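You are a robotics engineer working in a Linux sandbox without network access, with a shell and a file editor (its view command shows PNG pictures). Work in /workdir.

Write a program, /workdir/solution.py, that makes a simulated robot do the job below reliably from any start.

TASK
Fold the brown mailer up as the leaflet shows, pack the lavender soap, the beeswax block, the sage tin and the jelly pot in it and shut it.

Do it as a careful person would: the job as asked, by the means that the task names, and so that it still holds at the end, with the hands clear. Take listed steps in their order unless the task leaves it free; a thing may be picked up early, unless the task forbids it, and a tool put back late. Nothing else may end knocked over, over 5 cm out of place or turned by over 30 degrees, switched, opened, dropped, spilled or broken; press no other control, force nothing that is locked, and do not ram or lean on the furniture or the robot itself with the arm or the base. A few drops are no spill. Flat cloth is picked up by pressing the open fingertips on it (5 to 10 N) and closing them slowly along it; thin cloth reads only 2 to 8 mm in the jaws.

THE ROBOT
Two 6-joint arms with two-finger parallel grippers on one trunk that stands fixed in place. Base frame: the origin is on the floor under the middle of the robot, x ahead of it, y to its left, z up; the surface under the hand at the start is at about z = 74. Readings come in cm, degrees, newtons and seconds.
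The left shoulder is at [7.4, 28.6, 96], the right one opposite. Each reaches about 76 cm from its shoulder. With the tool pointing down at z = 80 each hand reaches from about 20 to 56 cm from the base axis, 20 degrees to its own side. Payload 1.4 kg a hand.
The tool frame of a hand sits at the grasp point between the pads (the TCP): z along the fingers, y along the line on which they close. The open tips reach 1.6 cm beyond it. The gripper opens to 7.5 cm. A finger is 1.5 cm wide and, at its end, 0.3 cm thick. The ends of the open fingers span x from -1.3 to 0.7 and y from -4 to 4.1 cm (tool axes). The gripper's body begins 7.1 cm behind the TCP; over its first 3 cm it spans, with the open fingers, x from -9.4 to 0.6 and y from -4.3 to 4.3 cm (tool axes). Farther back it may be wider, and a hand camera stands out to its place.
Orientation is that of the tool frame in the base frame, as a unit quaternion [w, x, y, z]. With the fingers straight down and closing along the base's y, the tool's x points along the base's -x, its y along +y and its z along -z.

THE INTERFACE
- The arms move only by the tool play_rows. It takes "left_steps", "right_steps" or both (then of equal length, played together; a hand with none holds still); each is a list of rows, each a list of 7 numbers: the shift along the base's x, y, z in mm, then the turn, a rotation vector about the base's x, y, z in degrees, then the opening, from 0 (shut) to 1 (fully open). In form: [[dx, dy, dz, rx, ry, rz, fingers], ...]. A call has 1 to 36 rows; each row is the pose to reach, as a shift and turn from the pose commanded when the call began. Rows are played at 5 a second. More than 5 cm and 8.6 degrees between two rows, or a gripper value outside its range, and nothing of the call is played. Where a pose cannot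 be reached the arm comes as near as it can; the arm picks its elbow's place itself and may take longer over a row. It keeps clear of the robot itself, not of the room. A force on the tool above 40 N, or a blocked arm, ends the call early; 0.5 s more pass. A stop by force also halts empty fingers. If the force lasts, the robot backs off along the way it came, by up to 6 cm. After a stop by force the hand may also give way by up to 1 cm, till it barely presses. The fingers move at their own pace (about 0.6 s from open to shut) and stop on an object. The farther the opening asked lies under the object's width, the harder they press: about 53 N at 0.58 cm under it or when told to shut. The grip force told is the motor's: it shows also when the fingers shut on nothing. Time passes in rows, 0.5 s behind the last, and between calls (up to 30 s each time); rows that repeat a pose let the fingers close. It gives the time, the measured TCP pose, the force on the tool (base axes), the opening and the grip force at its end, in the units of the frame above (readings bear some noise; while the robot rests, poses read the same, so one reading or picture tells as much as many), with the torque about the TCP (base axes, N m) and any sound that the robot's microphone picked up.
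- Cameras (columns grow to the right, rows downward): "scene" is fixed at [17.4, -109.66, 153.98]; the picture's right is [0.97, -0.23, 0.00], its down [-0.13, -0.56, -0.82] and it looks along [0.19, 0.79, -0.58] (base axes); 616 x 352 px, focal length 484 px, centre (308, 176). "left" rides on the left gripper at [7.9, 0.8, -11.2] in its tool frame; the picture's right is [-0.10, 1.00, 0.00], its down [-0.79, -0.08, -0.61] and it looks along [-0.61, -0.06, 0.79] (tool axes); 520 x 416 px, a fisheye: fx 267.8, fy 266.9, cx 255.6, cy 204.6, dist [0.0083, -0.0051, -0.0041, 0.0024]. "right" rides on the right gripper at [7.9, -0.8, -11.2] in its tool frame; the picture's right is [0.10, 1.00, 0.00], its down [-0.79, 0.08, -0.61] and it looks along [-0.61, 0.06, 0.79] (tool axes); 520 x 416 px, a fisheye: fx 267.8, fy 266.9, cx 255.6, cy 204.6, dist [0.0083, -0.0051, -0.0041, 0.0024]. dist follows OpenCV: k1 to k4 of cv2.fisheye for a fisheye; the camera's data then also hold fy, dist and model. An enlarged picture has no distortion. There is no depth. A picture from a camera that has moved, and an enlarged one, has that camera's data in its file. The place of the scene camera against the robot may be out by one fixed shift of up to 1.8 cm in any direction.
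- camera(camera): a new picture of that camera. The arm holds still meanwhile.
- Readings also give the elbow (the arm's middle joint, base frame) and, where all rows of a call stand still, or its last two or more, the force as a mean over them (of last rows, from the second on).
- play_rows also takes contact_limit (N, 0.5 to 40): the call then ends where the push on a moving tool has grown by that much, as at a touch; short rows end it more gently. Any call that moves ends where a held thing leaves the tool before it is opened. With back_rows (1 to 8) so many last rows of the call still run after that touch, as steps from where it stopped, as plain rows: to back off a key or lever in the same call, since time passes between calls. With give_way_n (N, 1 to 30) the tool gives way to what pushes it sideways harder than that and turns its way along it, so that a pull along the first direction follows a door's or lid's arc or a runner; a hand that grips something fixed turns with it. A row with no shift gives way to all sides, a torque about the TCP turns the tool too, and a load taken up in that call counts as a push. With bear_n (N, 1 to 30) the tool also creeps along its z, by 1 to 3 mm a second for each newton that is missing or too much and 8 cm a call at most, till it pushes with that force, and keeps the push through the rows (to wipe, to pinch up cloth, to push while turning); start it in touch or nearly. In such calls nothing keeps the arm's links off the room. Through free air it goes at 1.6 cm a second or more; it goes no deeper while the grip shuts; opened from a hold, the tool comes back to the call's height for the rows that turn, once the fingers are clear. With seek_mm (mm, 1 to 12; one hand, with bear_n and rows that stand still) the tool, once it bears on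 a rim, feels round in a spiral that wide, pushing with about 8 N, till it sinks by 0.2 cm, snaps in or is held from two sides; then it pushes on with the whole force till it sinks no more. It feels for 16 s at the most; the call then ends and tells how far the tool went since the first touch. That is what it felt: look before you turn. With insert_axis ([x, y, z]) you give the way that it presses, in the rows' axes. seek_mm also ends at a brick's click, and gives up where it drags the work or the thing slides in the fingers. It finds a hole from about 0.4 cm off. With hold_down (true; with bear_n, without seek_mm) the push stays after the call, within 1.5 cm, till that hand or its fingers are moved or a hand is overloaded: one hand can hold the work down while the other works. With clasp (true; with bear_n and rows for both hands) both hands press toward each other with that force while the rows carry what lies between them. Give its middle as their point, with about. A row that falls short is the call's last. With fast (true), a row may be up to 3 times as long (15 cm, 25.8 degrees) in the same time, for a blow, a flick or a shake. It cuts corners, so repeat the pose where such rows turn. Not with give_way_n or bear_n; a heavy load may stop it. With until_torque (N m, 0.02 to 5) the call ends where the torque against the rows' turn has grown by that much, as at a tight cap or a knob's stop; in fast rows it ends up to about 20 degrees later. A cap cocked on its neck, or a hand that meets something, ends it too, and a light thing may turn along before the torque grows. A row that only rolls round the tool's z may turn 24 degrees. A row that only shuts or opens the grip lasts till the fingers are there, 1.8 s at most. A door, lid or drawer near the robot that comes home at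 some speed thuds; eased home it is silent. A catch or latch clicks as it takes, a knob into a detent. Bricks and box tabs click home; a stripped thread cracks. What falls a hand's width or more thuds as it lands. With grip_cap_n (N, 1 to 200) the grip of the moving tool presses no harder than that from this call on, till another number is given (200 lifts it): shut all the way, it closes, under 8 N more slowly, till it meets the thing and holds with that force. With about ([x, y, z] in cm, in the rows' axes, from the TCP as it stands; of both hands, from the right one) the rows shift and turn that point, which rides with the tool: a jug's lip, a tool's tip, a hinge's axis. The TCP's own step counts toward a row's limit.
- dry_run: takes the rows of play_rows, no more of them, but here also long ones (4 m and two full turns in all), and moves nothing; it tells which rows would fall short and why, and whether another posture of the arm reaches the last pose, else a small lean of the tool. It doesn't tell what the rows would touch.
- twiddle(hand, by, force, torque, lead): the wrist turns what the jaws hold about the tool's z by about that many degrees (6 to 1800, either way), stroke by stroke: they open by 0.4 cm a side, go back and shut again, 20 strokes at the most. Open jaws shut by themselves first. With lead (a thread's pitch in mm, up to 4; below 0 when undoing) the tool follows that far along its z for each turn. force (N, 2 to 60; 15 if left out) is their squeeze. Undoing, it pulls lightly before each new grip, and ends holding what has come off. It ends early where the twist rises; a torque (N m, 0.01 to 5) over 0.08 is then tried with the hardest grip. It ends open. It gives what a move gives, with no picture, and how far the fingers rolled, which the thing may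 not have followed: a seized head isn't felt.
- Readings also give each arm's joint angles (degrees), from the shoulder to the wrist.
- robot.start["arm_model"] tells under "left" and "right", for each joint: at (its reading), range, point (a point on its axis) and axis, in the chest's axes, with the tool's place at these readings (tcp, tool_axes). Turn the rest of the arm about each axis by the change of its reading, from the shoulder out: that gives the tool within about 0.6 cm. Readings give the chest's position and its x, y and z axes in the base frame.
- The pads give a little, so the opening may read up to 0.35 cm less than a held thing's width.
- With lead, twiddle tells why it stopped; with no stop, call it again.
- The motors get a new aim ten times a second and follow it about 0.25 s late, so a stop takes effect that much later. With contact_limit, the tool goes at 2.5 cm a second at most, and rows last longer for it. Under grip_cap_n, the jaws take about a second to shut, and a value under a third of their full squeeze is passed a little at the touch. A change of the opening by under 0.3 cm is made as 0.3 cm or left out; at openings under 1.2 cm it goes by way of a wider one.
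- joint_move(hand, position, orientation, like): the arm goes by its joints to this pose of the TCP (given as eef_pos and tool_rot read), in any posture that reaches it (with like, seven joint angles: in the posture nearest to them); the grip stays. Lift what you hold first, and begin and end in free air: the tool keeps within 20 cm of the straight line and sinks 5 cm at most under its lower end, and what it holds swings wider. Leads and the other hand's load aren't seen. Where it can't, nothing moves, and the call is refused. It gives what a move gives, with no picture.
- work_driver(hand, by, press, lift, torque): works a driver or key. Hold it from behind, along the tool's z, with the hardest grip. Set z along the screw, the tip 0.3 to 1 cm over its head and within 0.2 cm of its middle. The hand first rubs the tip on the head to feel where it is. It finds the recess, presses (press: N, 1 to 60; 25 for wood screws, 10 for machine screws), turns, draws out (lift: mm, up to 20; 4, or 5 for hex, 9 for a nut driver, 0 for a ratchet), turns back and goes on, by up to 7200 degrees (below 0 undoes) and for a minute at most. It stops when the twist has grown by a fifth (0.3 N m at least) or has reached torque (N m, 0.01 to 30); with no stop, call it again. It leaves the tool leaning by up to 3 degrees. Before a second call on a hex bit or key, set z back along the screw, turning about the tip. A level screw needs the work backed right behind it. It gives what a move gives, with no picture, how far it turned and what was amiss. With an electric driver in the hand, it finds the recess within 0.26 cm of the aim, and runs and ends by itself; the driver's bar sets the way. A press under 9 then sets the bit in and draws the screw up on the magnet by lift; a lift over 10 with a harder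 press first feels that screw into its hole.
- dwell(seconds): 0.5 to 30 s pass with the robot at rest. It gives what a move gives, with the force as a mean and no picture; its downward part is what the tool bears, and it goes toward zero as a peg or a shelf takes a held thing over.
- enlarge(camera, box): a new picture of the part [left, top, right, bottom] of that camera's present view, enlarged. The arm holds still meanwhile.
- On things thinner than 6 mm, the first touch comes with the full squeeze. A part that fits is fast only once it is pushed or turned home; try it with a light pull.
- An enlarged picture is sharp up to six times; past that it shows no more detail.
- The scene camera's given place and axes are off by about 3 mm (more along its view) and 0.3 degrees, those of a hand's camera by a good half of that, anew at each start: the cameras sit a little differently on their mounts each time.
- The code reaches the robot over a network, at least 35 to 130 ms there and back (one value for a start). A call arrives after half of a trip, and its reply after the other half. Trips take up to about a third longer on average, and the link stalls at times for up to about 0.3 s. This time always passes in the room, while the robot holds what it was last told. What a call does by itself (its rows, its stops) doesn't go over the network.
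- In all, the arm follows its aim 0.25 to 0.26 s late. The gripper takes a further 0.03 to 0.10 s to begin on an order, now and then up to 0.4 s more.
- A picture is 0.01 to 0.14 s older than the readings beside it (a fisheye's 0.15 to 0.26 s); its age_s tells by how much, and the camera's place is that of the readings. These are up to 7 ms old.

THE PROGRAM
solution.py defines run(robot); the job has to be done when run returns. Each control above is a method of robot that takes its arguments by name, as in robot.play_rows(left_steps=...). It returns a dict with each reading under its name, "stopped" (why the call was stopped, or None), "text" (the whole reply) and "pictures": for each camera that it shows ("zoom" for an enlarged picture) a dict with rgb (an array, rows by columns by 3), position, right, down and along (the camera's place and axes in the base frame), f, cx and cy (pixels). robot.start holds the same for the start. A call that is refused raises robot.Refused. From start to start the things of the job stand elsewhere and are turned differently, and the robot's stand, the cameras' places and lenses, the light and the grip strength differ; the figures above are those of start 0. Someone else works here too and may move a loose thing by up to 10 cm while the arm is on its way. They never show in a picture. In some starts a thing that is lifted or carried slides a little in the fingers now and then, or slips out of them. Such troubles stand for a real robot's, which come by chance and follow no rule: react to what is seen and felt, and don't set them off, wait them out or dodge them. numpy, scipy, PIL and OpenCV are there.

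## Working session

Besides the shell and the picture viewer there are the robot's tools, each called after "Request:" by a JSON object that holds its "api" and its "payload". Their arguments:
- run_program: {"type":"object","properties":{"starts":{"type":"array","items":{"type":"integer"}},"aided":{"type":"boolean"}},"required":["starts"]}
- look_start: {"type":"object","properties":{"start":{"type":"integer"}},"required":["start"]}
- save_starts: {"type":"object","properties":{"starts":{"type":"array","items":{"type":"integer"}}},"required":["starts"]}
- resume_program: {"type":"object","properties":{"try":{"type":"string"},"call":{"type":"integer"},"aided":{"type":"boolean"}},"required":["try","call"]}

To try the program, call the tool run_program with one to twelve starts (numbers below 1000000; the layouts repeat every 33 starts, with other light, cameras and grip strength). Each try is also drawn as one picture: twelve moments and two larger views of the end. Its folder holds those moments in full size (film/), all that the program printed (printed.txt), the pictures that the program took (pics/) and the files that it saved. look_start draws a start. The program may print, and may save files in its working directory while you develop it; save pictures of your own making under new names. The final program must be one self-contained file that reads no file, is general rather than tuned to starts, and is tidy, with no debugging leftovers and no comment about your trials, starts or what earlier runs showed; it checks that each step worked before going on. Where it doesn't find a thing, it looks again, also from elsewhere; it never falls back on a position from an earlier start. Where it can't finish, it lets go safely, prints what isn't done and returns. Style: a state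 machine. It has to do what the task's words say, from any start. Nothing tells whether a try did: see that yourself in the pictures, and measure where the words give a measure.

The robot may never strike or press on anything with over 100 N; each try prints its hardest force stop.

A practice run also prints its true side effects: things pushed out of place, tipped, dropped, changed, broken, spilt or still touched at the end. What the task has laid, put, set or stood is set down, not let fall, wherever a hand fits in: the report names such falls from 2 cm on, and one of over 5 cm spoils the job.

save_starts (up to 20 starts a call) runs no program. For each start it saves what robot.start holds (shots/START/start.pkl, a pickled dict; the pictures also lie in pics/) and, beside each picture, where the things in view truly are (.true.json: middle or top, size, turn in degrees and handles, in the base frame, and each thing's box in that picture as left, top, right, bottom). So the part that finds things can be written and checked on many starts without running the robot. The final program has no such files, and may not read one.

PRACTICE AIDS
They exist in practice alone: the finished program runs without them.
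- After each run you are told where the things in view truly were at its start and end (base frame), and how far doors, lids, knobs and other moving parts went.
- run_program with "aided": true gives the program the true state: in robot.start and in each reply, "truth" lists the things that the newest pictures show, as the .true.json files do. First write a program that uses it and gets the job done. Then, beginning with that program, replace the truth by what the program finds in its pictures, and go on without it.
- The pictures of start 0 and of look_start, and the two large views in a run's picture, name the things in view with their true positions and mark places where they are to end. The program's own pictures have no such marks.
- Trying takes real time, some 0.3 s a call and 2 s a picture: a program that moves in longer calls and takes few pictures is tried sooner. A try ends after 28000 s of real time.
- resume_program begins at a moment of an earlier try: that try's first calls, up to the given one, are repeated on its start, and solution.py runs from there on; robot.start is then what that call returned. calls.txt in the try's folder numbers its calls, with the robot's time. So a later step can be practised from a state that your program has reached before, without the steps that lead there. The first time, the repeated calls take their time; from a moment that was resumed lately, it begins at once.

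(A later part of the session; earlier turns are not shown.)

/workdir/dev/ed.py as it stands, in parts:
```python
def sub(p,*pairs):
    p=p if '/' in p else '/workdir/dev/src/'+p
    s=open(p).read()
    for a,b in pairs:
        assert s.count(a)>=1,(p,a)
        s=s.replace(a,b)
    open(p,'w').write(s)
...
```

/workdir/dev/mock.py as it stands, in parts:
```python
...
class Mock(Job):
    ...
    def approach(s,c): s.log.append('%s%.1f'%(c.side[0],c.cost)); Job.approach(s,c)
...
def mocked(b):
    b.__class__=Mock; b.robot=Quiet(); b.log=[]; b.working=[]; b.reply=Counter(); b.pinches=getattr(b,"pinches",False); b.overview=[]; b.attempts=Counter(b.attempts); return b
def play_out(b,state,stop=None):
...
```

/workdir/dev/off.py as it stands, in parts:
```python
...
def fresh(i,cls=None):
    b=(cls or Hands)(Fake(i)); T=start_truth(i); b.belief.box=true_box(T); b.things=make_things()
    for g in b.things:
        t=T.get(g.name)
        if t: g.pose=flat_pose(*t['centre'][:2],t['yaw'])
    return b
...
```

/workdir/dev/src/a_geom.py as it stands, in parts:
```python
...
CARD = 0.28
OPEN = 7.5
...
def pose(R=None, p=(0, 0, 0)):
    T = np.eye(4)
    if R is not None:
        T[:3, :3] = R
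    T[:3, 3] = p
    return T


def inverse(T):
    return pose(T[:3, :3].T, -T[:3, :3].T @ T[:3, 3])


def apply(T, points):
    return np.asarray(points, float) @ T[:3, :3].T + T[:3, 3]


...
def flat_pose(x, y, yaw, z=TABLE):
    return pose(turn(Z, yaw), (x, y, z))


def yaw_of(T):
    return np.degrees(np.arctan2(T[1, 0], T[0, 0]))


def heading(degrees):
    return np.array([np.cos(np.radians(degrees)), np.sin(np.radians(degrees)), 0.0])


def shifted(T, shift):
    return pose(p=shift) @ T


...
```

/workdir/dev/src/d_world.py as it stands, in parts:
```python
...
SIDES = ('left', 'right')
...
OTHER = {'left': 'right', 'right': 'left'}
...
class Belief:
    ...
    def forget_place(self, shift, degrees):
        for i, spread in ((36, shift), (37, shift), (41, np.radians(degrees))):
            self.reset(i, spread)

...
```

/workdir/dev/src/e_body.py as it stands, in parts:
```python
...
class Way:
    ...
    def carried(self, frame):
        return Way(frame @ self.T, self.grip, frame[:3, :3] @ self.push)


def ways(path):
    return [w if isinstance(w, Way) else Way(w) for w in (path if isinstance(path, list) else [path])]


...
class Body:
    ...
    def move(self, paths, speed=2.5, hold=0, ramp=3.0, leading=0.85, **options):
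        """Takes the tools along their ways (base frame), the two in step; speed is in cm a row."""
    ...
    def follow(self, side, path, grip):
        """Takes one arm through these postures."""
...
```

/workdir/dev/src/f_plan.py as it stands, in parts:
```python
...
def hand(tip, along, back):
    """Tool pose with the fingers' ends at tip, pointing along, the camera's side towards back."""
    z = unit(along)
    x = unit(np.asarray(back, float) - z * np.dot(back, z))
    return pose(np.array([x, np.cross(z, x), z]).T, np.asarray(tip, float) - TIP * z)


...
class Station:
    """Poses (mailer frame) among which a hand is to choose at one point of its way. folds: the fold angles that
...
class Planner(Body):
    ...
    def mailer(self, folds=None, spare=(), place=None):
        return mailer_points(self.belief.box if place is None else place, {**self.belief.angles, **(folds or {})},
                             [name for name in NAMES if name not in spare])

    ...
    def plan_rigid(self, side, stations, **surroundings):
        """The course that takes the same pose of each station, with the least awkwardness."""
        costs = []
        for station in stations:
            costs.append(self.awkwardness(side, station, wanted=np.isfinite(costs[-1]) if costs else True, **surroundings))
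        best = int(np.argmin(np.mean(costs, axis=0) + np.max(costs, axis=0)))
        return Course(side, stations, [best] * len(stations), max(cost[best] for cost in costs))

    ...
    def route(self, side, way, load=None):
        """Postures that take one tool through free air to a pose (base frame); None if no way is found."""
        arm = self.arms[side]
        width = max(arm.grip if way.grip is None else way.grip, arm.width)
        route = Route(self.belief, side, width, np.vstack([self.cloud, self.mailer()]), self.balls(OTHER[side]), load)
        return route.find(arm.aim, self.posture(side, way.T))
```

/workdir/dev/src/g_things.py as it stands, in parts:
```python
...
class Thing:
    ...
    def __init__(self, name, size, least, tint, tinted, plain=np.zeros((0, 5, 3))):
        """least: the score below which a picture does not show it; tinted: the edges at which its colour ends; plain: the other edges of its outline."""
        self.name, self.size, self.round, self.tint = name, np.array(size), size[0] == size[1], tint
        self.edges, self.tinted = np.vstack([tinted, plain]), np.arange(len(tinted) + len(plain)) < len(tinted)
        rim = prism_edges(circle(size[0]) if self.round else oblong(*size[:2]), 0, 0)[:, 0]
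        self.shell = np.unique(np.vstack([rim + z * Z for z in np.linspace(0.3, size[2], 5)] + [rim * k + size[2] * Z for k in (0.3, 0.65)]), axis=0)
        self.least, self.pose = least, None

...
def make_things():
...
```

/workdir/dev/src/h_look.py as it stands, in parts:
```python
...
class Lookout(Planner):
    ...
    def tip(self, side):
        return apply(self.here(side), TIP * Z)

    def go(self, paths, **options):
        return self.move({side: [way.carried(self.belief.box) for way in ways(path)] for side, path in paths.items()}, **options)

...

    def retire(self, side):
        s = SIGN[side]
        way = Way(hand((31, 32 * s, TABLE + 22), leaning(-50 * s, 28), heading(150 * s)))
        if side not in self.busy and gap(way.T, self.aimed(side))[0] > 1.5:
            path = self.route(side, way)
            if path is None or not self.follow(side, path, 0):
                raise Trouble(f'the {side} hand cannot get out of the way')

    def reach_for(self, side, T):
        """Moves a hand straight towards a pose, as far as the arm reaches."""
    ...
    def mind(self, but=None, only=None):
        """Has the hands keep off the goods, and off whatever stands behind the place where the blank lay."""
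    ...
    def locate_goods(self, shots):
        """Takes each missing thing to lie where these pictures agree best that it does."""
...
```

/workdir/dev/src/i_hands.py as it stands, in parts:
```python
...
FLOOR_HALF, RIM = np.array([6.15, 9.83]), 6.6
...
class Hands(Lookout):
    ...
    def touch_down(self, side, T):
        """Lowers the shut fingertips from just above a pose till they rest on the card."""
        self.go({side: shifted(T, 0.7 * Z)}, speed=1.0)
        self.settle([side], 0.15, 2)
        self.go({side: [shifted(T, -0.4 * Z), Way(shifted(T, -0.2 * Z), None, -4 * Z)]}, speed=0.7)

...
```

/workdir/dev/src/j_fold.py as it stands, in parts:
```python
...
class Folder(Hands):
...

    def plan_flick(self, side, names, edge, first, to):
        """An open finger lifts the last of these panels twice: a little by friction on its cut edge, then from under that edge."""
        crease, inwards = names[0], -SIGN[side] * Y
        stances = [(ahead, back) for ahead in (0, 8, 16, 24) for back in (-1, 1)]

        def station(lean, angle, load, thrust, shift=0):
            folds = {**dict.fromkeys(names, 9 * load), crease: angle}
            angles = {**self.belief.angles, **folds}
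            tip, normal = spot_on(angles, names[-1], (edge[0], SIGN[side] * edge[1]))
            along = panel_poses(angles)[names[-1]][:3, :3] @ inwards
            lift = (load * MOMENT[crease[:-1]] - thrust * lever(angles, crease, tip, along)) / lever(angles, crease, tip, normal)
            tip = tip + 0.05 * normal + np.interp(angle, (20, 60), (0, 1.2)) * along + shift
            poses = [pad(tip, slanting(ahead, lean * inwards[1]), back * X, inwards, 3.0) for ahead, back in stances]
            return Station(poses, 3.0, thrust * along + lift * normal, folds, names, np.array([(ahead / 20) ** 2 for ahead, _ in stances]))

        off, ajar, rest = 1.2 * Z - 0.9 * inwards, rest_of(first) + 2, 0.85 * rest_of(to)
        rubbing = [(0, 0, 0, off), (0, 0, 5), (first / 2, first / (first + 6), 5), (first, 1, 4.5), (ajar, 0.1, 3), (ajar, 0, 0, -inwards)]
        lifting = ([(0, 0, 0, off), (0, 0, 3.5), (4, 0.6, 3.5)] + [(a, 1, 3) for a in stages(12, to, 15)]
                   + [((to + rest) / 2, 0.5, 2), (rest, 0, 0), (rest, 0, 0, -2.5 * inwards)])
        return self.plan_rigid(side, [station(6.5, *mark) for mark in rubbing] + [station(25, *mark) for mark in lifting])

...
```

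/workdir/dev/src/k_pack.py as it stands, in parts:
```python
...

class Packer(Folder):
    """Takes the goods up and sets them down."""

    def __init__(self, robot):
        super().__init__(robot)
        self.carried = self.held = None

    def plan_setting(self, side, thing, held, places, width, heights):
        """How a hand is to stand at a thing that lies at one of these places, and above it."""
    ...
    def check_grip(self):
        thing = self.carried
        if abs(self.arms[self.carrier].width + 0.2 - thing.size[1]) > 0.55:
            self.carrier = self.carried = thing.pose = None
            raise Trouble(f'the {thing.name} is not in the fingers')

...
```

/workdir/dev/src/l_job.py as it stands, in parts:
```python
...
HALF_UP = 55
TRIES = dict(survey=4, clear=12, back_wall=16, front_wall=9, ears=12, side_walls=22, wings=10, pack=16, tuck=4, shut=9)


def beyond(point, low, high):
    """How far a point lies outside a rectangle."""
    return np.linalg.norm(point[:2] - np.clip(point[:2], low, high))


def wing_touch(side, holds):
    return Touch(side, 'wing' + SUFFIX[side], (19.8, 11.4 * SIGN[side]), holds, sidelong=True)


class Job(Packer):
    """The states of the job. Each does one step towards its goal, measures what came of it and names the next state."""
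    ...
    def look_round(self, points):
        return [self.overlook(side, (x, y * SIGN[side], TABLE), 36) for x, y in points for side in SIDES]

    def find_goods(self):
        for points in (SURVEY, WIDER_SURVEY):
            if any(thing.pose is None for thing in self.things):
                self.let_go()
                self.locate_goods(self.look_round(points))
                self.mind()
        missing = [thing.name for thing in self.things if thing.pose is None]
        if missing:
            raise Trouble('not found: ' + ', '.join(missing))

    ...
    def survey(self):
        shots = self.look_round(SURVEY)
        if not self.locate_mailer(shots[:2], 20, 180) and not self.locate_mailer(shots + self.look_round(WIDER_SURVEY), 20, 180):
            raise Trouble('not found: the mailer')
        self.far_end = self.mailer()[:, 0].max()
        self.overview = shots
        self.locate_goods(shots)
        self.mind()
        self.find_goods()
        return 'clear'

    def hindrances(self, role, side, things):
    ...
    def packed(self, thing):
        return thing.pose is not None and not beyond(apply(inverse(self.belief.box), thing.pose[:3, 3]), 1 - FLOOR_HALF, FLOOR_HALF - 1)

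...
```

View /workdir/dev/m.png

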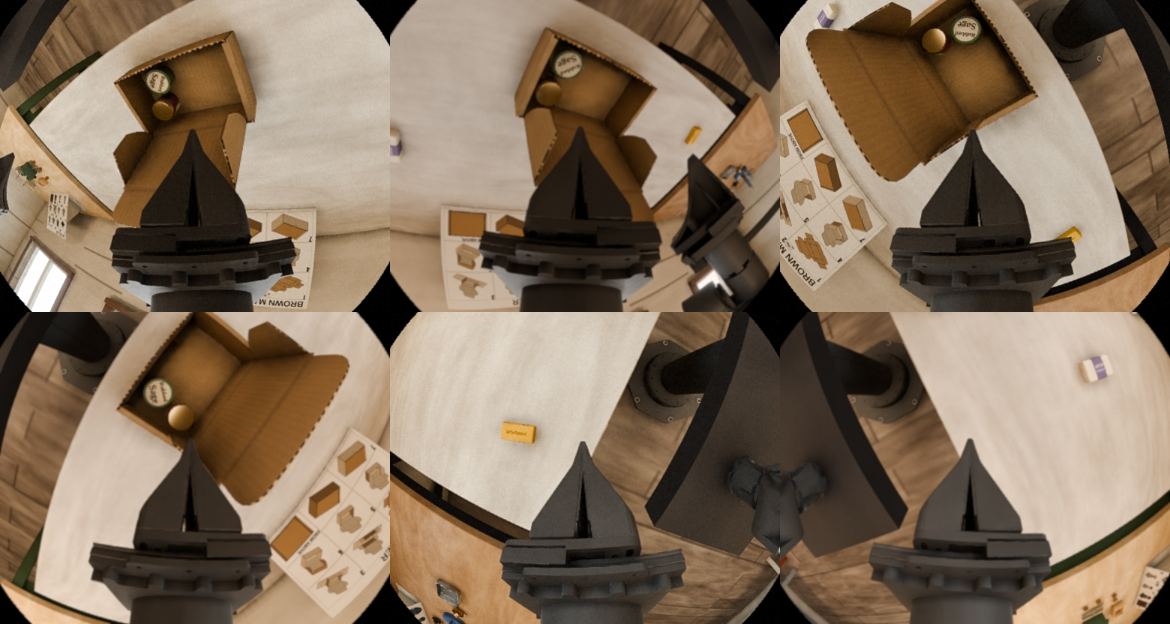

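```bash
cd /workdir/dev && python3 - <<'E'
from ed import sub
sub('g_things.py',("self.least, self.pose = least, None","self.least, self.pose, self.fallen = least, None, None"))
sub('k_pack.py',
('''            self.carrier = self.carried = thing.pose = None
''','''            tip = self.tip(self.carrier)
            thing.fallen = self.belief.box @ flat_pose(*tip[:2], 0, CARD) if self.locked and over_floor(tip) else None
            self.carrier = self.carried = thing.pose = None
'''),
('''class Packer(Folder):''','''def beyond(point, low, high):
    """How far a point lies outside a rectangle."""
    return np.linalg.norm(point[:2] - np.clip(point[:2], low, high))


def over_floor(point):
    return not beyond(point, 1 - FLOOR_HALF, FLOOR_HALF - 1)


class Packer(Folder):'''))
sub('h_look.py',
('''    def retire(self, side):''','''    def retire(self, side, may_yield=True):
        """Takes an idle hand out of the way; if the other one hems it in, that goes first."""'''),
('''            path = self.route(side, way)
            if path is None or not self.follow(side, path, 0):''','''            path = self.route(side, way)
            if path is None and may_yield:
                self.retire(OTHER[side], False)
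                path = self.route(side, way)
            if path is None or not self.follow(side, path, 0):'''))
sub('j_fold.py',
('''    def plan_flick(self''','''    def swivel(self, yaw):
        """The open fingertips press on the blank and turn it on the table, no farther back than it lay."""
        box, places = self.belief.box, []
        for s in np.linspace(0, 1, 7):
            place = flat_pose(box[0, 3], (1 - s / 2) * box[1, 3], yaw_of(box) + s * (yaw - yaw_of(box)))
            places.append(shifted(place, min(self.far_end - self.mailer(place=place)[:, 0].max(), 0) * X))
        poses = np.array([hand(CARD * Z, -Z, heading(back)) for back in range(0, 360, 15)])
        stations = [Station(shifted(poses, 3 * Z), OPEN)] + [Station(poses, OPEN, -14 * Z, place=place) for place in places]
        course = min((self.plan_rigid(side, stations) for side in SIDES), key=lambda course: course.cost)
        side, (above, down) = course.side, course.ways[:2]
        self.retire(OTHER[side])
        self.approach(course)
        self.touch_down(side, down.T)
        self.move({side: [down.carried(place) for place in places]}, speed=0.8, hold=3)
        self.belief.box = places[-1]
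        self.belief.forget_place(2.0, 8.0)
        self.go({side: [down.T, above]})

    def plan_flick(self'''))
sub('l_job.py',
('''def beyond(point, low, high):
    """How far a point lies outside a rectangle."""
    return np.linalg.norm(point[:2] - np.clip(point[:2], low, high))


''',''),
("survey=4, clear=12","survey=7, turn=4, clear=12"),
('''                self.locate_goods(self.look_round(points))
''','''                self.locate_goods(self.look_round(points))
                for thing in self.things:
                    # The tray's shade hides colours: what slipped out above the tray and is not beside it lies inside.
                    thing.pose = thing.fallen if thing.pose is None else thing.pose
'''),
('''        self.far_end = self.mailer()[:, 0].max()
        self.overview = shots
        self.locate_goods(shots)
        self.mind()
        self.find_goods()
        return 'clear'
''','''        if not self.overview:
            self.far_end = self.mailer()[:, 0].max()
        self.overview, self.things = shots, make_things()
        self.locate_goods(shots)
        self.mind()
        self.find_goods()
        return 'turn' if abs(yaw_of(self.belief.box)) > 40 else 'clear'

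    def turn(self):
        """Turns a blank that lies crosswise till its lid points away from the robot."""
        yaw = yaw_of(self.belief.box)
        self.swivel(np.sign(yaw) * max(abs(yaw) - 100, 22))
        return 'survey'
'''),
("not beyond(apply(inverse(self.belief.box), thing.pose[:3, 3]), 1 - FLOOR_HALF, FLOOR_HALF - 1)","over_floor(apply(inverse(self.belief.box), thing.pose[:3, 3]))"))
E
grep -n "def search_mailer" -A32 src/*.py | cut -d- -f3- | cut -c1-170; python3 build.py x_t.py x_r.py | tail -3; ./r.sh <<'E'
import mock
b=fresh(25,Job); b.far_end=b.mailer()[:,0].max(); b.mind(); print(b.far_end)
b=mock.mocked(b); print(mock.play_out(b,'turn','survey'),b.belief.box[:2,3],yaw_of(b.belief.box)); print(mock.play_out(b,'clear','ears'))
E
```

```text
src/c_fit.py:208:def search_mailer(sights, angles, guess, shift, degrees):
    """The pose on the table, this near a guess, at which the mailer's silhouette covers card and is ringed by
    none in these (view, camera pose) pairs."""
    rims = rim_points(angles)

    def cover(x):
        total = 0.0
        for view, camera in sights:
            mask = silhouette(view, inverse(flat_pose(*x)) @ camera, rims)
            total += view.coarse[mask > 0].sum() - 1.5 * view.coarse[cv2.dilate(mask, np.ones((7, 7), np.uint8)) > mask].sum()
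        return total

    centre = np.r_[guess[:2, 3], yaw_of(guess)]
    axes = [c + np.linspace(-reach, reach, 1 + 2 * round(reach / step)) for c, reach, step in zip(centre, (shift, shift, degrees), (5, 5, 15))]
    found = []
    for x in sorted(itertools.product(*axes), key=cover)[-8:]:
        for step in (2.5, 2.5, 1.2, 1.2, 0.6, 0.6, 0.3):
            for move in step * np.diag([1, 1, 3]):
                x = max((x + k * move for k in (0, 1, -1)), key=cover)
        found.append(x)
    return flat_pose(*max(found, key=cover))
NO ATTRIBUTE flare
NO ATTRIBUTE berth
NO ATTRIBUTE scene
58.79178860868876
turn l0.0 (0s) [28.8  8.1] -22.0
back_ h0.3 l0.0 (2s) | back_ h0.2 l0.4 h0.3 (2s) | back_ h0.8 r0.6 (1s) | back_ h6.0 r0.1 (2s) | back_ h0.6 r0.4 (2s) | back_ h0.7 r0.3 (1s) | front r0.0 r0.3 (3s) | front r0.2 h0.3 l1.2 (3s)
```

```bash
cd /workdir/dev && timeout 550 python3 mock.py 092_start52:61 092_start60:36 2>&1 | cut -c1-900 | tail -4; python3 build.py x_t.py x_r.py | tail -1; cp -r src old/src_098
```

```text
             ~~~~~~~~~~~~~~~^^^^^^^^^^^^^^^^^^
    raise value
IndexError: list index out of range
NO ATTRIBUTE flare
```

```bash
cd /workdir/dev && timeout 550 python3 mock.py 092_start52:61 092_start61:36 2>&1 | cut -c1-900 | tail -4
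```

```text
092_start52:61 back_ h0.2 r0.2 (1s) | back_ h0.1 r0.2 h0.3 (2s) | back_ h0.2 l0.9 (1s) | back_ h0.6 l0.4 (2s) | back_ h0.6 l0.3 (2s) | front l0.0 r0.3 (3s) | front r0.2 h0.3 l1.2 (4s) | ears h0.3 l0.4 (2s) | ears h0.3 l0.8 (1s) | ears h0.4 r0.3 (2s) | ears h0.4 r0.8 (1s) | side_ h0.4 r0.0 (1s) | side_ h0.2 r0.3 (2s) | side_ h0.2 r0.0 r0.1 (0s) | side_ h0.3 l0.4 (2s) | side_ h0.9 l0.0 l0.2 (1s) | wings h0.6 l0.1 (1s) | wings h0.6 l0.2 (3s) | wings h0.5 r0.1 (2s) | wings h1.6 r0.2 (3s) | tuck h0.5 l0.3 (1s) | shut l0.0 r0.2 (2s)
092_start61:36 back_ h0.2 l0.0 (1s) | back_ h0.1 l0.2 h0.3 (2s) | back_ h0.5 r0.8 (1s) | back_ h0.6 r0.4 (2s) | back_ h0.5 r0.4 (3s) | front r0.0 r0.5 (3s) | front r0.2 h0.3 l1.2 (4s) | ears h0.3 l0.4 (2s) | ears h0.2 l0.8 (1s) | ears h0.4 r0.3 (2s) | ears h0.6 r0.8 (1s) | side_ h0.4 r0.0 (1s) | side_ h0.2 r0.3 (2s) | side_ h0.2 r0.0 r0.1 (0s) | side_ h0.3 l0.4 (2s) | side_ h0.9 l0.0 l0.2 (1s) | wings h0.6 l0.1 (1s) | wings h0.6 l0.2 (3s) | wings h0.5 r0.1 (2s) | wings h1.6 r0.2 (3s) | tuck h0.5 l0.2 (1s) | shut r0.0 l0.2 (1s)
```

Request:
{"api": "run_program", "payload": {"starts": [46,58,66,67,73,75,82,85,86,91,92,94], "aided": true}}

```text
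start 46: the program ran to its end; ended at 1860 s after 849 calls; force stops 0; side effects: none; picture: runs/098_start46/film.png
truly, at the start (base frame, cm): brown mailer middle [35.6, -8.7, 74.1], turned -106.0 degrees; lavender soap middle [57.1, -30.9, 75.2], turned -87.0 degrees; brown mailer inside top [36.0, -8.8, 74.3], turned -106.0 degrees; beeswax block middle [40.1, 28.6, 75.0], turned 69.0 degrees; sage tin middle [30.0, 24.7, 75.2], turned 97.0 degrees; jelly pot middle [51.2, -38.6, 75.9], turned 95.0 degrees; brown mailer left front ear middle [30.3, 5.6, 74.1], turned to -0.0 degrees (shut 90.0, open 0.0); brown mailer front wall middle [26.7, -6.1, 74.1], turned to 0.0 degrees (shut 90.0, open 0.0); brown mailer left outer wall middle [39.3, 3.8, 74.1], turned to 0.0 degrees (shut 90.0, open 0.0); brown mailer left wall top middle [40.3, 7.1, 74.1], turned to 0.0 degrees (shut 90.0, open 0.0); brown mailer left inner wall middle [41.3, 10.4, 74.1], turned to 0.0 degrees (shut 90.0, open 0.0); brown mailer left back ear middle [47.9, 0.4, 74.1], turned to 0.0 degrees (shut 90.0, open 0.0); brown mailer right front ear middle [23.4, -17.8, 74.1], turned to -0.0 degrees (shut 90.0, open 0.0); brown mailer right inner wall middle [30.0, -27.8, 74.1], turned to 0.0 degrees (shut 90.0, open 0.0); brown mailer back wall middle [44.6, -11.3, 74.1], turned to -0.0 degrees (shut 90.0, open 0.0); brown mailer right outer wall middle [32.0, -21.2, 74.1], turned to 0.0 degrees (shut 90.0, open 0.0)
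truly, at the end (base frame, cm): brown mailer middle [39.2, -0.8, 74.1], turned -97.0 degrees; lavender soap middle [39.0, 4.6, 75.5], turned -9.0 degrees; brown mailer inside top [39.6, -0.9, 74.3], turned -97.0 degrees; beeswax block middle [38.9, -0.5, 75.3], turned -5.0 degrees; sage tin middle [36.1, -5.4, 75.5], turned 26.0 degrees; brown mailer right wall top middle [38.1, -10.3, 80.5], turned to 85.7 degrees (shut 90.0, open 0.0); brown mailer left wall top middle [40.3, 8.6, 80.4], turned to 91.3 degrees (shut 90.0, open 0.0); brown mailer right outer wall middle [38.0, -10.6, 77.3], turned to 89.6 degrees (shut 90.0, open 0.0); brown mailer right inner wall middle [38.1, -9.9, 77.4], turned to 93.6 degrees (shut 90.0, open 0.0); brown mailer left outer wall middle [40.3, 9.0, 77.3], turned to 89.6 degrees (shut 90.0, open 0.0); brown mailer left inner wall middle [40.2, 8.2, 77.3], turned to 88.1 degrees (shut 90.0, open 0.0); brown mailer left lid wing middle [40.2, 7.6, 77.9], turned to 94.7 degrees (shut 90.0, open 0.0); brown mailer lid middle [39.2, -0.8, 80.2], turned to 91.0 degrees (shut 90.0, open 0.0); brown mailer front wall middle [33.0, -0.1, 77.3], turned to 89.2 degrees (shut 90.0, open 0.0); brown mailer tuck flap middle [33.3, -0.2, 77.2], turned to 88.6 degrees (shut 90.0, open 0.0); brown mailer back wall middle [45.2, -1.5, 77.3], turned to 91.2 degrees (shut 90.0, open 0.0)
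truly, parts that move: brown mailer left front ear turns from 90 (shut) to 0 (open) degrees: -0 at the start, -27.8 to 149 on the way, 89.5 at the end; brown mailer front wall turns from 90 (shut) to 0 (open) degrees: 0 at the start, 0 to 148.3 on the way, 89.2 at the end; brown mailer left outer wall turns from 90 (shut) to 0 (open) degrees: 0 at the start, 0 to 90.4 on the way, 89.6 at the end; brown mailer left wall top turns from 90 (shut) to 0 (open) degrees: 0 at the start, 0 to 92.4 on the way, 91.3 at the end; brown mailer left inner wall turns from 90 (shut) to 0 (open) degrees: 0 at the start, 0 to 107.1 on the way, 88.1 at the end; brown mailer left back ear turns from 90 (shut) to 0 (open) degrees: 0 at the start, -13.2 to 146 on the way, 89.5 at the end; brown mailer right front ear turns from 90 (shut) to 0 (open) degrees: -0 at the start, -27.8 to 151.5 on the way, 89.5 at the end; brown mailer right inner wall turns from 90 (shut) to 0 (open) degrees: 0 at the start, 0 to 107.1 on the way, 93.6 at the end

start 58: the program ran to its end; ended at 274 s after 128 calls; force stops 1, the hardest at 40 N; side effects: none; picture: runs/098_start58/film.png
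truly, at the start (base frame, cm): brown mailer middle [35.8, 16.1, 74.1], turned 155.0 degrees; lavender soap middle [25.7, -20.8, 75.2], turned -154.0 degrees; brown mailer inside top [35.6, 15.8, 74.3], turned 155.0 degrees; beeswax block middle [48.9, 40.5, 75.0], turned -29.0 degrees; sage tin middle [27.0, 44.1, 75.2], turned 19.0 degrees; jelly pot middle [34.2, -26.7, 75.9], turned 68.0 degrees; brown mailer lid middle [28.1, -0.6, 74.1], turned to -0.0 degrees (shut 90.0, open 0.0); brown mailer back wall middle [31.9, 7.7, 74.1], turned to -0.0 degrees (shut 90.0, open 0.0); brown mailer right lid wing middle [18.0, 3.9, 74.1], turned to 0.0 degrees (shut 90.0, open 0.0); brown mailer tuck flap middle [24.4, -8.6, 74.1], turned to -0.0 degrees (shut 90.0, open 0.0); brown mailer left lid wing middle [38.0, -5.3, 74.1], turned to 0.0 degrees (shut 90.0, open 0.0); brown mailer right back ear middle [20.8, 13.0, 74.1], turned to 0.0 degrees (shut 90.0, open 0.0); brown mailer left back ear middle [43.1, 2.7, 74.1], turned to 0.0 degrees (shut 90.0, open 0.0); brown mailer right front ear middle [28.6, 29.6, 74.1], turned to -0.0 degrees (shut 90.0, open 0.0); brown mailer right outer wall middle [24.0, 21.6, 74.1], turned to -0.0 degrees (shut 90.0, open 0.0); brown mailer right wall top middle [20.9, 23.1, 74.1], turned to -0.0 degrees (shut 90.0, open 0.0)
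truly, at the end (base frame, cm): brown mailer middle [31.1, 8.2, 74.1], turned 170.0 degrees; lavender soap middle [24.8, -23.9, 75.2], turned 177.0 degrees; brown mailer inside top [31.0, 7.8, 74.3], turned 170.0 degrees; beeswax block middle [48.9, 40.5, 75.0], turned -29.0 degrees; sage tin middle [27.0, 44.1, 75.2], turned 19.0 degrees; jelly pot middle [34.2, -26.7, 75.9], turned 68.0 degrees; brown mailer tuck flap middle [26.6, -18.6, 74.2], turned to 0.0 degrees (shut 90.0, open 0.0); brown mailer front wall middle [32.7, 17.4, 74.2], turned to 0.0 degrees (shut 90.0, open 0.0); brown mailer right front ear middle [20.6, 19.3, 74.2], turned to 0.0 degrees (shut 90.0, open 0.0); brown mailer left front ear middle [44.7, 15.2, 74.2], turned to 0.0 degrees (shut 90.0, open 0.0); brown mailer left lid wing middle [38.9, -11.9, 74.2], turned to 0.0 degrees (shut 90.0, open 0.0); brown mailer lid middle [28.0, -10.0, 74.1], turned to -0.0 degrees (shut 90.0, open 0.0); brown mailer right outer wall middle [18.3, 10.4, 74.2], turned to 0.0 degrees (shut 90.0, open 0.0); brown mailer right wall top middle [14.9, 11.0, 74.2], turned to -0.0 degrees (shut 90.0, open 0.0); brown mailer right lid wing middle [17.1, -8.2, 74.2], turned to 0.0 degrees (shut 90.0, open 0.0); brown mailer right inner wall middle [11.5, 11.5, 74.1], turned to -0.0 degrees (shut 90.0, open 0.0)
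truly, parts that move: brown mailer lid turns from 90 (shut) to 0 (open) degrees: -0 at the start, -0 to -0 on the way, -0 at the end; brown mailer back wall turns from 90 (shut) to 0 (open) degrees: -0 at the start, -0 to -0 on the way, -0 at the end; brown mailer right lid wing turns from 90 (shut) to 0 (open) degrees: 0 at the start, 0 to 0 on the way, 0 at the end; brown mailer tuck flap turns from 90 (shut) to 0 (open) degrees: -0 at the start, -0 to -0 on the way, 0 at the end; brown mailer left lid wing turns from 90 (shut) to 0 (open) degrees: 0 at the start, 0 to 0 on the way, 0 at the end; brown mailer right back ear turns from 90 (shut) to 0 (open) degrees: 0 at the start, 0 to 0 on the way, 0 at the end; brown mailer left back ear turns from 90 (shut) to 0 (open) degrees: 0 at the start, 0 to 0 on the way, 0 at the end; brown mailer right front ear turns from 90 (shut) to 0 (open) degrees: -0 at the start, -0 to -0 on the way, 0 at the end
Not done: turn, clear, back_wall, front_wall, ears, side_walls, wings, pack, tuck, shut

start 66: the program ran to its end; ended at 1755 s after 762 calls; force stops 1, the hardest at 40 N; side effects: none; picture: runs/098_start66/film.png
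truly, at the start (base frame, cm): brown mailer middle [39.7, -10.4, 74.1], turned -72.0 degrees; lavender soap middle [47.9, -37.4, 75.2], turned 47.0 degrees; brown mailer inside top [40.1, -10.3, 74.3], turned -72.0 degrees; beeswax block middle [28.8, 24.1, 75.0], turned 102.0 degrees; sage tin middle [47.7, 27.4, 75.2], turned 30.0 degrees; jelly pot middle [33.1, -30.0, 75.9], turned -141.0 degrees; brown mailer right front ear middle [34.7, -24.9, 74.1], turned to -0.0 degrees (shut 90.0, open 0.0); brown mailer left front ear middle [27.3, -1.5, 74.1], turned to -0.0 degrees (shut 90.0, open 0.0); brown mailer right outer wall middle [43.6, -22.8, 74.1], turned to 0.0 degrees (shut 90.0, open 0.0); brown mailer left wall top middle [34.7, 5.3, 74.1], turned to 0.0 degrees (shut 90.0, open 0.0); brown mailer left inner wall middle [33.7, 8.5, 74.1], turned to 0.0 degrees (shut 90.0, open 0.0); brown mailer right wall top middle [44.7, -26.2, 74.1], turned to 0.0 degrees (shut 90.0, open 0.0); brown mailer left outer wall middle [35.8, 2.0, 74.1], turned to 0.0 degrees (shut 90.0, open 0.0); brown mailer front wall middle [30.9, -13.2, 74.1], turned to 0.0 degrees (shut 90.0, open 0.0); brown mailer right inner wall middle [45.7, -29.4, 74.1], turned to 0.0 degrees (shut 90.0, open 0.0); brown mailer right back ear middle [52.1, -19.3, 74.1], turned to 0.0 degrees (shut 90.0, open 0.0)
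truly, at the end (base frame, cm): brown mailer middle [39.1, 0.2, 74.1], turned -87.0 degrees; brown mailer left wall top middle [38.7, 9.7, 80.4], turned to 93.1 degrees (shut 90.0, open 0.0); brown mailer right wall top middle [39.5, -9.3, 80.4], turned to 92.8 degrees (shut 90.0, open 0.0); brown mailer left outer wall middle [38.6, 10.0, 77.3], turned to 89.6 degrees (shut 90.0, open 0.0); brown mailer right outer wall middle [39.6, -9.7, 77.3], turned to 89.6 degrees (shut 90.0, open 0.0); brown mailer left inner wall middle [38.7, 9.3, 77.3], turned to 86.2 degrees (shut 90.0, open 0.0); brown mailer left lid wing middle [38.7, 8.7, 77.9], turned to 94.4 degrees (shut 90.0, open 0.0); brown mailer right inner wall middle [39.5, -8.9, 77.3], turned to 86.5 degrees (shut 90.0, open 0.0); brown mailer lid middle [39.1, 0.2, 80.2], turned to 91.0 degrees (shut 90.0, open 0.0); brown mailer front wall middle [32.9, -0.1, 77.3], turned to 89.2 degrees (shut 90.0, open 0.0); brown mailer back wall middle [45.2, 0.5, 77.3], turned to 91.2 degrees (shut 90.0, open 0.0)
truly, parts that move: brown mailer right front ear turns from 90 (shut) to 0 (open) degrees: -0 at the start, -27.8 to 164.3 on the way, 89.6 at the end; brown mailer left front ear turns from 90 (shut) to 0 (open) degrees: -0 at the start, -27.8 to 151.8 on the way, 89.5 at the end; brown mailer right outer wall turns from 90 (shut) to 0 (open) degrees: 0 at the start, 0 to 90.4 on the way, 89.6 at the end; brown mailer left wall top turns from 90 (shut) to 0 (open) degrees: 0 at the start, 0 to 94.5 on the way, 93.1 at the end; brown mailer left inner wall turns from 90 (shut) to 0 (open) degrees: 0 at the start, 0 to 111.5 on the way, 86.2 at the end; brown mailer right wall top turns from 90 (shut) to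 0 (open) degrees: 0 at the start, 0 to 94.1 on the way, 92.8 at the end; brown mailer left outer wall turns from 90 (shut) to 0 (open) degrees: 0 at the start, -2.1 to 90.4 on the way, 89.6 at the end; brown mailer front wall turns from 90 (shut) to 0 (open) degrees: 0 at the start, 0 to 148.1 on the way, 89.2 at the end

start 67: the program ran to its end; ended at 1908 s after 830 calls; force stops 0; side effects: none; picture: runs/098_start67/film.png
truly, at the start (base frame, cm): brown mailer middle [43.4, 6.8, 74.1], turned -96.0 degrees; lavender soap middle [63.7, -29.2, 75.2], turned -145.0 degrees; brown mailer inside top [43.8, 6.8, 74.3], turned -96.0 degrees; beeswax block middle [59.9, 27.2, 75.0], turned 84.0 degrees; sage tin middle [56.0, 44.8, 75.2], turned -67.0 degrees; jelly pot middle [35.3, -32.6, 75.9], turned 13.0 degrees; brown mailer left front ear middle [35.6, 19.9, 74.1], turned to -0.0 degrees (shut 90.0, open 0.0); brown mailer right front ear middle [33.0, -4.4, 74.1], turned to -0.0 degrees (shut 90.0, open 0.0); brown mailer left outer wall middle [44.8, 19.7, 74.1], turned to 0.0 degrees (shut 90.0, open 0.0); brown mailer left wall top middle [45.1, 23.2, 74.1], turned to 0.0 degrees (shut 90.0, open 0.0); brown mailer right inner wall middle [41.3, -13.0, 74.1], turned to 0.0 degrees (shut 90.0, open 0.0); brown mailer left inner wall middle [45.5, 26.6, 74.1], turned to 0.0 degrees (shut 90.0, open 0.0); brown mailer right wall top middle [41.7, -9.6, 74.1], turned to 0.0 degrees (shut 90.0, open 0.0); brown mailer front wall middle [34.2, 7.8, 74.1], turned to 0.0 degrees (shut 90.0, open 0.0); brown mailer right outer wall middle [42.0, -6.1, 74.1], turned to 0.0 degrees (shut 90.0, open 0.0); brown mailer left back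 ear middle [53.8, 18.0, 74.1], turned to 0.0 degrees (shut 90.0, open 0.0)
truly, at the end (base frame, cm): brown mailer middle [39.1, 0.5, 74.1], turned -85.0 degrees; brown mailer left wall top middle [38.3, 10.0, 80.5], turned to 87.5 degrees (shut 90.0, open 0.0); brown mailer right wall top middle [40.0, -9.0, 80.4], turned to 92.6 degrees (shut 90.0, open 0.0); brown mailer left outer wall middle [38.3, 10.3, 77.3], turned to 89.6 degrees (shut 90.0, open 0.0); brown mailer right outer wall middle [40.0, -9.3, 77.3], turned to 89.6 degrees (shut 90.0, open 0.0); brown mailer left inner wall middle [38.4, 9.6, 77.4], turned to 91.8 degrees (shut 90.0, open 0.0); brown mailer left lid wing middle [38.4, 9.0, 77.9], turned to 94.8 degrees (shut 90.0, open 0.0); brown mailer right inner wall middle [39.9, -8.6, 77.3], turned to 86.8 degrees (shut 90.0, open 0.0); brown mailer lid middle [39.2, 0.5, 80.2], turned to 91.0 degrees (shut 90.0, open 0.0); brown mailer front wall middle [33.0, 0.0, 77.3], turned to 89.2 degrees (shut 90.0, open 0.0); brown mailer back wall middle [45.2, 1.1, 77.3], turned to 91.2 degrees (shut 90.0, open 0.0)
truly, parts that move: brown mailer left front ear turns from 90 (shut) to 0 (open) degrees: -0 at the start, -27.8 to 148.9 on the way, 89.5 at the end; brown mailer right front ear turns from 90 (shut) to 0 (open) degrees: -0 at the start, -27.8 to 156.6 on the way, 89.5 at the end; brown mailer left outer wall turns from 90 (shut) to 0 (open) degrees: 0 at the start, 0 to 90.3 on the way, 89.6 at the end; brown mailer left wall top turns from 90 (shut) to 0 (open) degrees: 0 at the start, 0 to 89.6 on the way, 87.5 at the end; brown mailer right inner wall turns from 90 (shut) to 0 (open) degrees: 0 at the start, 0 to 111.4 on the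 way, 86.8 at the end; brown mailer left inner wall turns from 90 (shut) to 0 (open) degrees: 0 at the start, 0 to 104.9 on the way, 91.8 at the end; brown mailer right wall top turns from 90 (shut) to 0 (open) degrees: 0 at the start, 0 to 94.9 on the way, 92.6 at the end; brown mailer front wall turns from 90 (shut) to 0 (open) degrees: 0 at the start, 0 to 148.1 on the way, 89.2 at the end
pack: the jelly pot is not where it was

start 73: the program ran to its end; ended at 1840 s after 809 calls; force stops 0; side effects: none; picture: runs/098_start73/film.png
truly, at the start (base frame, cm): brown mailer middle [36.7, -0.4, 74.1], turned -85.0 degrees; lavender soap middle [51.5, -28.0, 75.2], turned -77.0 degrees; brown mailer inside top [37.1, -0.4, 74.3], turned -85.0 degrees; beeswax block middle [50.8, 22.1, 75.0], turned 146.0 degrees; sage tin middle [25.8, 39.3, 75.2], turned 9.0 degrees; jelly pot middle [22.7, -29.1, 75.9], turned -21.0 degrees; brown mailer left wall top middle [35.3, 16.0, 74.1], turned to 0.0 degrees (shut 90.0, open 0.0); brown mailer left inner wall middle [35.0, 19.4, 74.1], turned to 0.0 degrees (shut 90.0, open 0.0); brown mailer right wall top middle [38.1, -16.8, 74.1], turned to 0.0 degrees (shut 90.0, open 0.0); brown mailer right inner wall middle [38.4, -20.3, 74.1], turned to 0.0 degrees (shut 90.0, open 0.0); brown mailer left outer wall middle [35.6, 12.5, 74.1], turned to 0.0 degrees (shut 90.0, open 0.0); brown mailer right outer wall middle [37.8, -13.4, 74.1], turned to 0.0 degrees (shut 90.0, open 0.0); brown mailer right front ear middle [28.6, -13.4, 74.1], turned to -0.0 degrees (shut 90.0, open 0.0); brown mailer left back ear middle [44.8, 12.6, 74.1], turned to 0.0 degrees (shut 90.0, open 0.0); brown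 mailer left front ear middle [26.5, 11.0, 74.1], turned to -0.0 degrees (shut 90.0, open 0.0); brown mailer right back ear middle [46.9, -11.8, 74.1], turned to 0.0 degrees (shut 90.0, open 0.0)
truly, at the end (base frame, cm): brown mailer right wall top middle [38.7, -9.8, 80.4], turned to 92.9 degrees (shut 90.0, open 0.0); brown mailer left wall top middle [40.3, 9.1, 80.5], turned to 87.5 degrees (shut 90.0, open 0.0); brown mailer right outer wall middle [38.6, -10.2, 77.3], turned to 89.6 degrees (shut 90.0, open 0.0); brown mailer right inner wall middle [38.7, -9.4, 77.3], turned to 86.4 degrees (shut 90.0, open 0.0); brown mailer left outer wall middle [40.3, 9.5, 77.3], turned to 89.6 degrees (shut 90.0, open 0.0); brown mailer left inner wall middle [40.3, 8.8, 77.4], turned to 91.9 degrees (shut 90.0, open 0.0); brown mailer lid middle [39.5, -0.3, 80.2], turned to 91.0 degrees (shut 90.0, open 0.0); brown mailer front wall middle [33.3, 0.2, 77.3], turned to 89.2 degrees (shut 90.0, open 0.0); brown mailer tuck flap middle [33.6, 0.2, 77.2], turned to 88.6 degrees (shut 90.0, open 0.0); brown mailer back wall middle [45.5, -0.9, 77.3], turned to 91.2 degrees (shut 90.0, open 0.0)
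truly, parts that move: brown mailer left wall top turns from 90 (shut) to 0 (open) degrees: 0 at the start, 0 to 89.4 on the way, 87.5 at the end; brown mailer left inner wall turns from 90 (shut) to 0 (open) degrees: 0 at the start, 0 to 108.7 on the way, 91.9 at the end; brown mailer right wall top turns from 90 (shut) to 0 (open) degrees: 0 at the start, 0 to 94 on the way, 92.9 at the end; brown mailer right inner wall turns from 90 (shut) to 0 (open) degrees: 0 at the start, 0 to 109.9 on the way, 86.4 at the end; brown mailer left outer wall turns from 90 (shut) to 0 (open) degrees: 0 at the start, 0 to 90.4 on the way, 89.6 at the end; brown mailer right outer wall turns from 90 (shut) to 0 (open) degrees: 0 at the start, -3.9 to 90.4 on the way, 89.6 at the end; brown mailer right front ear turns from 90 (shut) to 0 (open) degrees: -0 at the start, -17.7 to 156.6 on the way, 89.5 at the end; brown mailer left back ear turns from 90 (shut) to 0 (open) degrees: 0 at the start, -20.7 to 143.1 on the way, 89.6 at the end

start 75: the program ran to its end; ended at 1845 s after 846 calls; force stops 1, the hardest at 40 N; side effects: none; picture: runs/098_start75/film.png
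truly, at the start (base frame, cm): brown mailer middle [38.7, 7.8, 74.1], turned -84.0 degrees; lavender soap middle [48.4, -24.3, 75.2], turned 118.0 degrees; brown mailer inside top [39.1, 7.9, 74.3], turned -84.0 degrees; beeswax block middle [63.6, 29.1, 75.0], turned 8.0 degrees; sage tin middle [36.7, 48.5, 75.2], turned 31.0 degrees; jelly pot middle [55.3, -7.4, 75.9], turned -92.0 degrees; brown mailer left inner wall middle [36.6, 27.6, 74.1], turned to 0.0 degrees (shut 90.0, open 0.0); brown mailer left wall top middle [37.0, 24.2, 74.1], turned to 0.0 degrees (shut 90.0, open 0.0); brown mailer left front ear middle [28.3, 19.0, 74.1], turned to -0.0 degrees (shut 90.0, open 0.0); brown mailer left outer wall middle [37.3, 20.8, 74.1], turned to 0.0 degrees (shut 90.0, open 0.0); brown mailer right front ear middle [30.9, -5.3, 74.1], turned to -0.0 degrees (shut 90.0, open 0.0); brown mailer left back ear middle [46.5, 21.0, 74.1], turned to 0.0 degrees (shut 90.0, open 0.0); brown mailer front wall middle [29.5, 6.8, 74.1], turned to 0.0 degrees (shut 90.0, open 0.0); brown mailer right outer wall middle [40.1, -5.1, 74.1], turned to 0.0 degrees (shut 90.0, open 0.0); brown mailer right wall top middle [40.5, -8.6, 74.1], turned to 0.0 degrees (shut 90.0, open 0.0); brown mailer right inner wall middle [40.9, -12.0, 74.1], turned to 0.0 degrees (shut 90.0, open 0.0)
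truly, at the end (base frame, cm): brown mailer middle [42.0, -0.4, 74.1], turned -86.0 degrees; brown mailer left wall top middle [41.4, 9.1, 80.4], turned to 92.6 degrees (shut 90.0, open 0.0); brown mailer right wall top middle [42.6, -9.9, 80.5], turned to 90.1 degrees (shut 90.0, open 0.0); brown mailer left front ear middle [38.0, 8.9, 77.2], turned to 89.5 degrees (shut 90.0, open 0.0); brown mailer left outer wall middle [41.4, 9.5, 77.3], turned to 89.6 degrees (shut 90.0, open 0.0); brown mailer left inner wall middle [41.4, 8.7, 77.3], turned to 86.8 degrees (shut 90.0, open 0.0); brown mailer left lid wing middle [41.5, 7.9, 77.9], turned to 100.0 degrees (shut 90.0, open 0.0); brown mailer right outer wall middle [42.7, -10.2, 77.3], turned to 89.6 degrees (shut 90.0, open 0.0); brown mailer right inner wall middle [42.6, -9.5, 77.3], turned to 89.2 degrees (shut 90.0, open 0.0); brown mailer lid middle [42.1, -0.4, 80.2], turned to 91.4 degrees (shut 90.0, open 0.0); brown mailer front wall middle [35.8, -0.8, 77.3], turned to 89.4 degrees (shut 90.0, open 0.0); brown mailer tuck flap middle [36.2, -0.8, 77.2], turned to 88.2 degrees (shut 90.0, open 0.0); brown mailer back wall middle [48.1, 0.0, 77.3], turned to 90.8 degrees (shut 90.0, open 0.0)
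truly, parts that move: brown mailer left inner wall turns from 90 (shut) to 0 (open) degrees: 0 at the start, 0 to 110.8 on the way, 86.8 at the end; brown mailer left wall top turns from 90 (shut) to 0 (open) degrees: 0 at the start, 0 to 94.9 on the way, 92.6 at the end; brown mailer left front ear turns from 90 (shut) to 0 (open) degrees: -0 at the start, -27.8 to 162.9 on the way, 89.5 at the end; brown mailer left outer wall turns from 90 (shut) to 0 (open) degrees: 0 at the start, -3.4 to 90.3 on the way, 89.6 at the end; brown mailer right front ear turns from 90 (shut) to 0 (open) degrees: -0 at the start, -27.8 to 147.4 on the way, 89.5 at the end; brown mailer left back ear turns from 90 (shut) to 0 (open) degrees: 0 at the start, -23.4 to 163 on the way, 89.6 at the end; brown mailer front wall turns from 90 (shut) to 0 (open) degrees: 0 at the start, 0 to 148.2 on the way, 89.4 at the end; brown mailer right outer wall turns from 90 (shut) to 0 (open) degrees: 0 at the start, 0 to 90.4 on the way, 89.6 at the end

start 82: the program ran to its end; ended at 1873 s after 859 calls; force stops 0; side effects: none; picture: runs/098_start82/film.png
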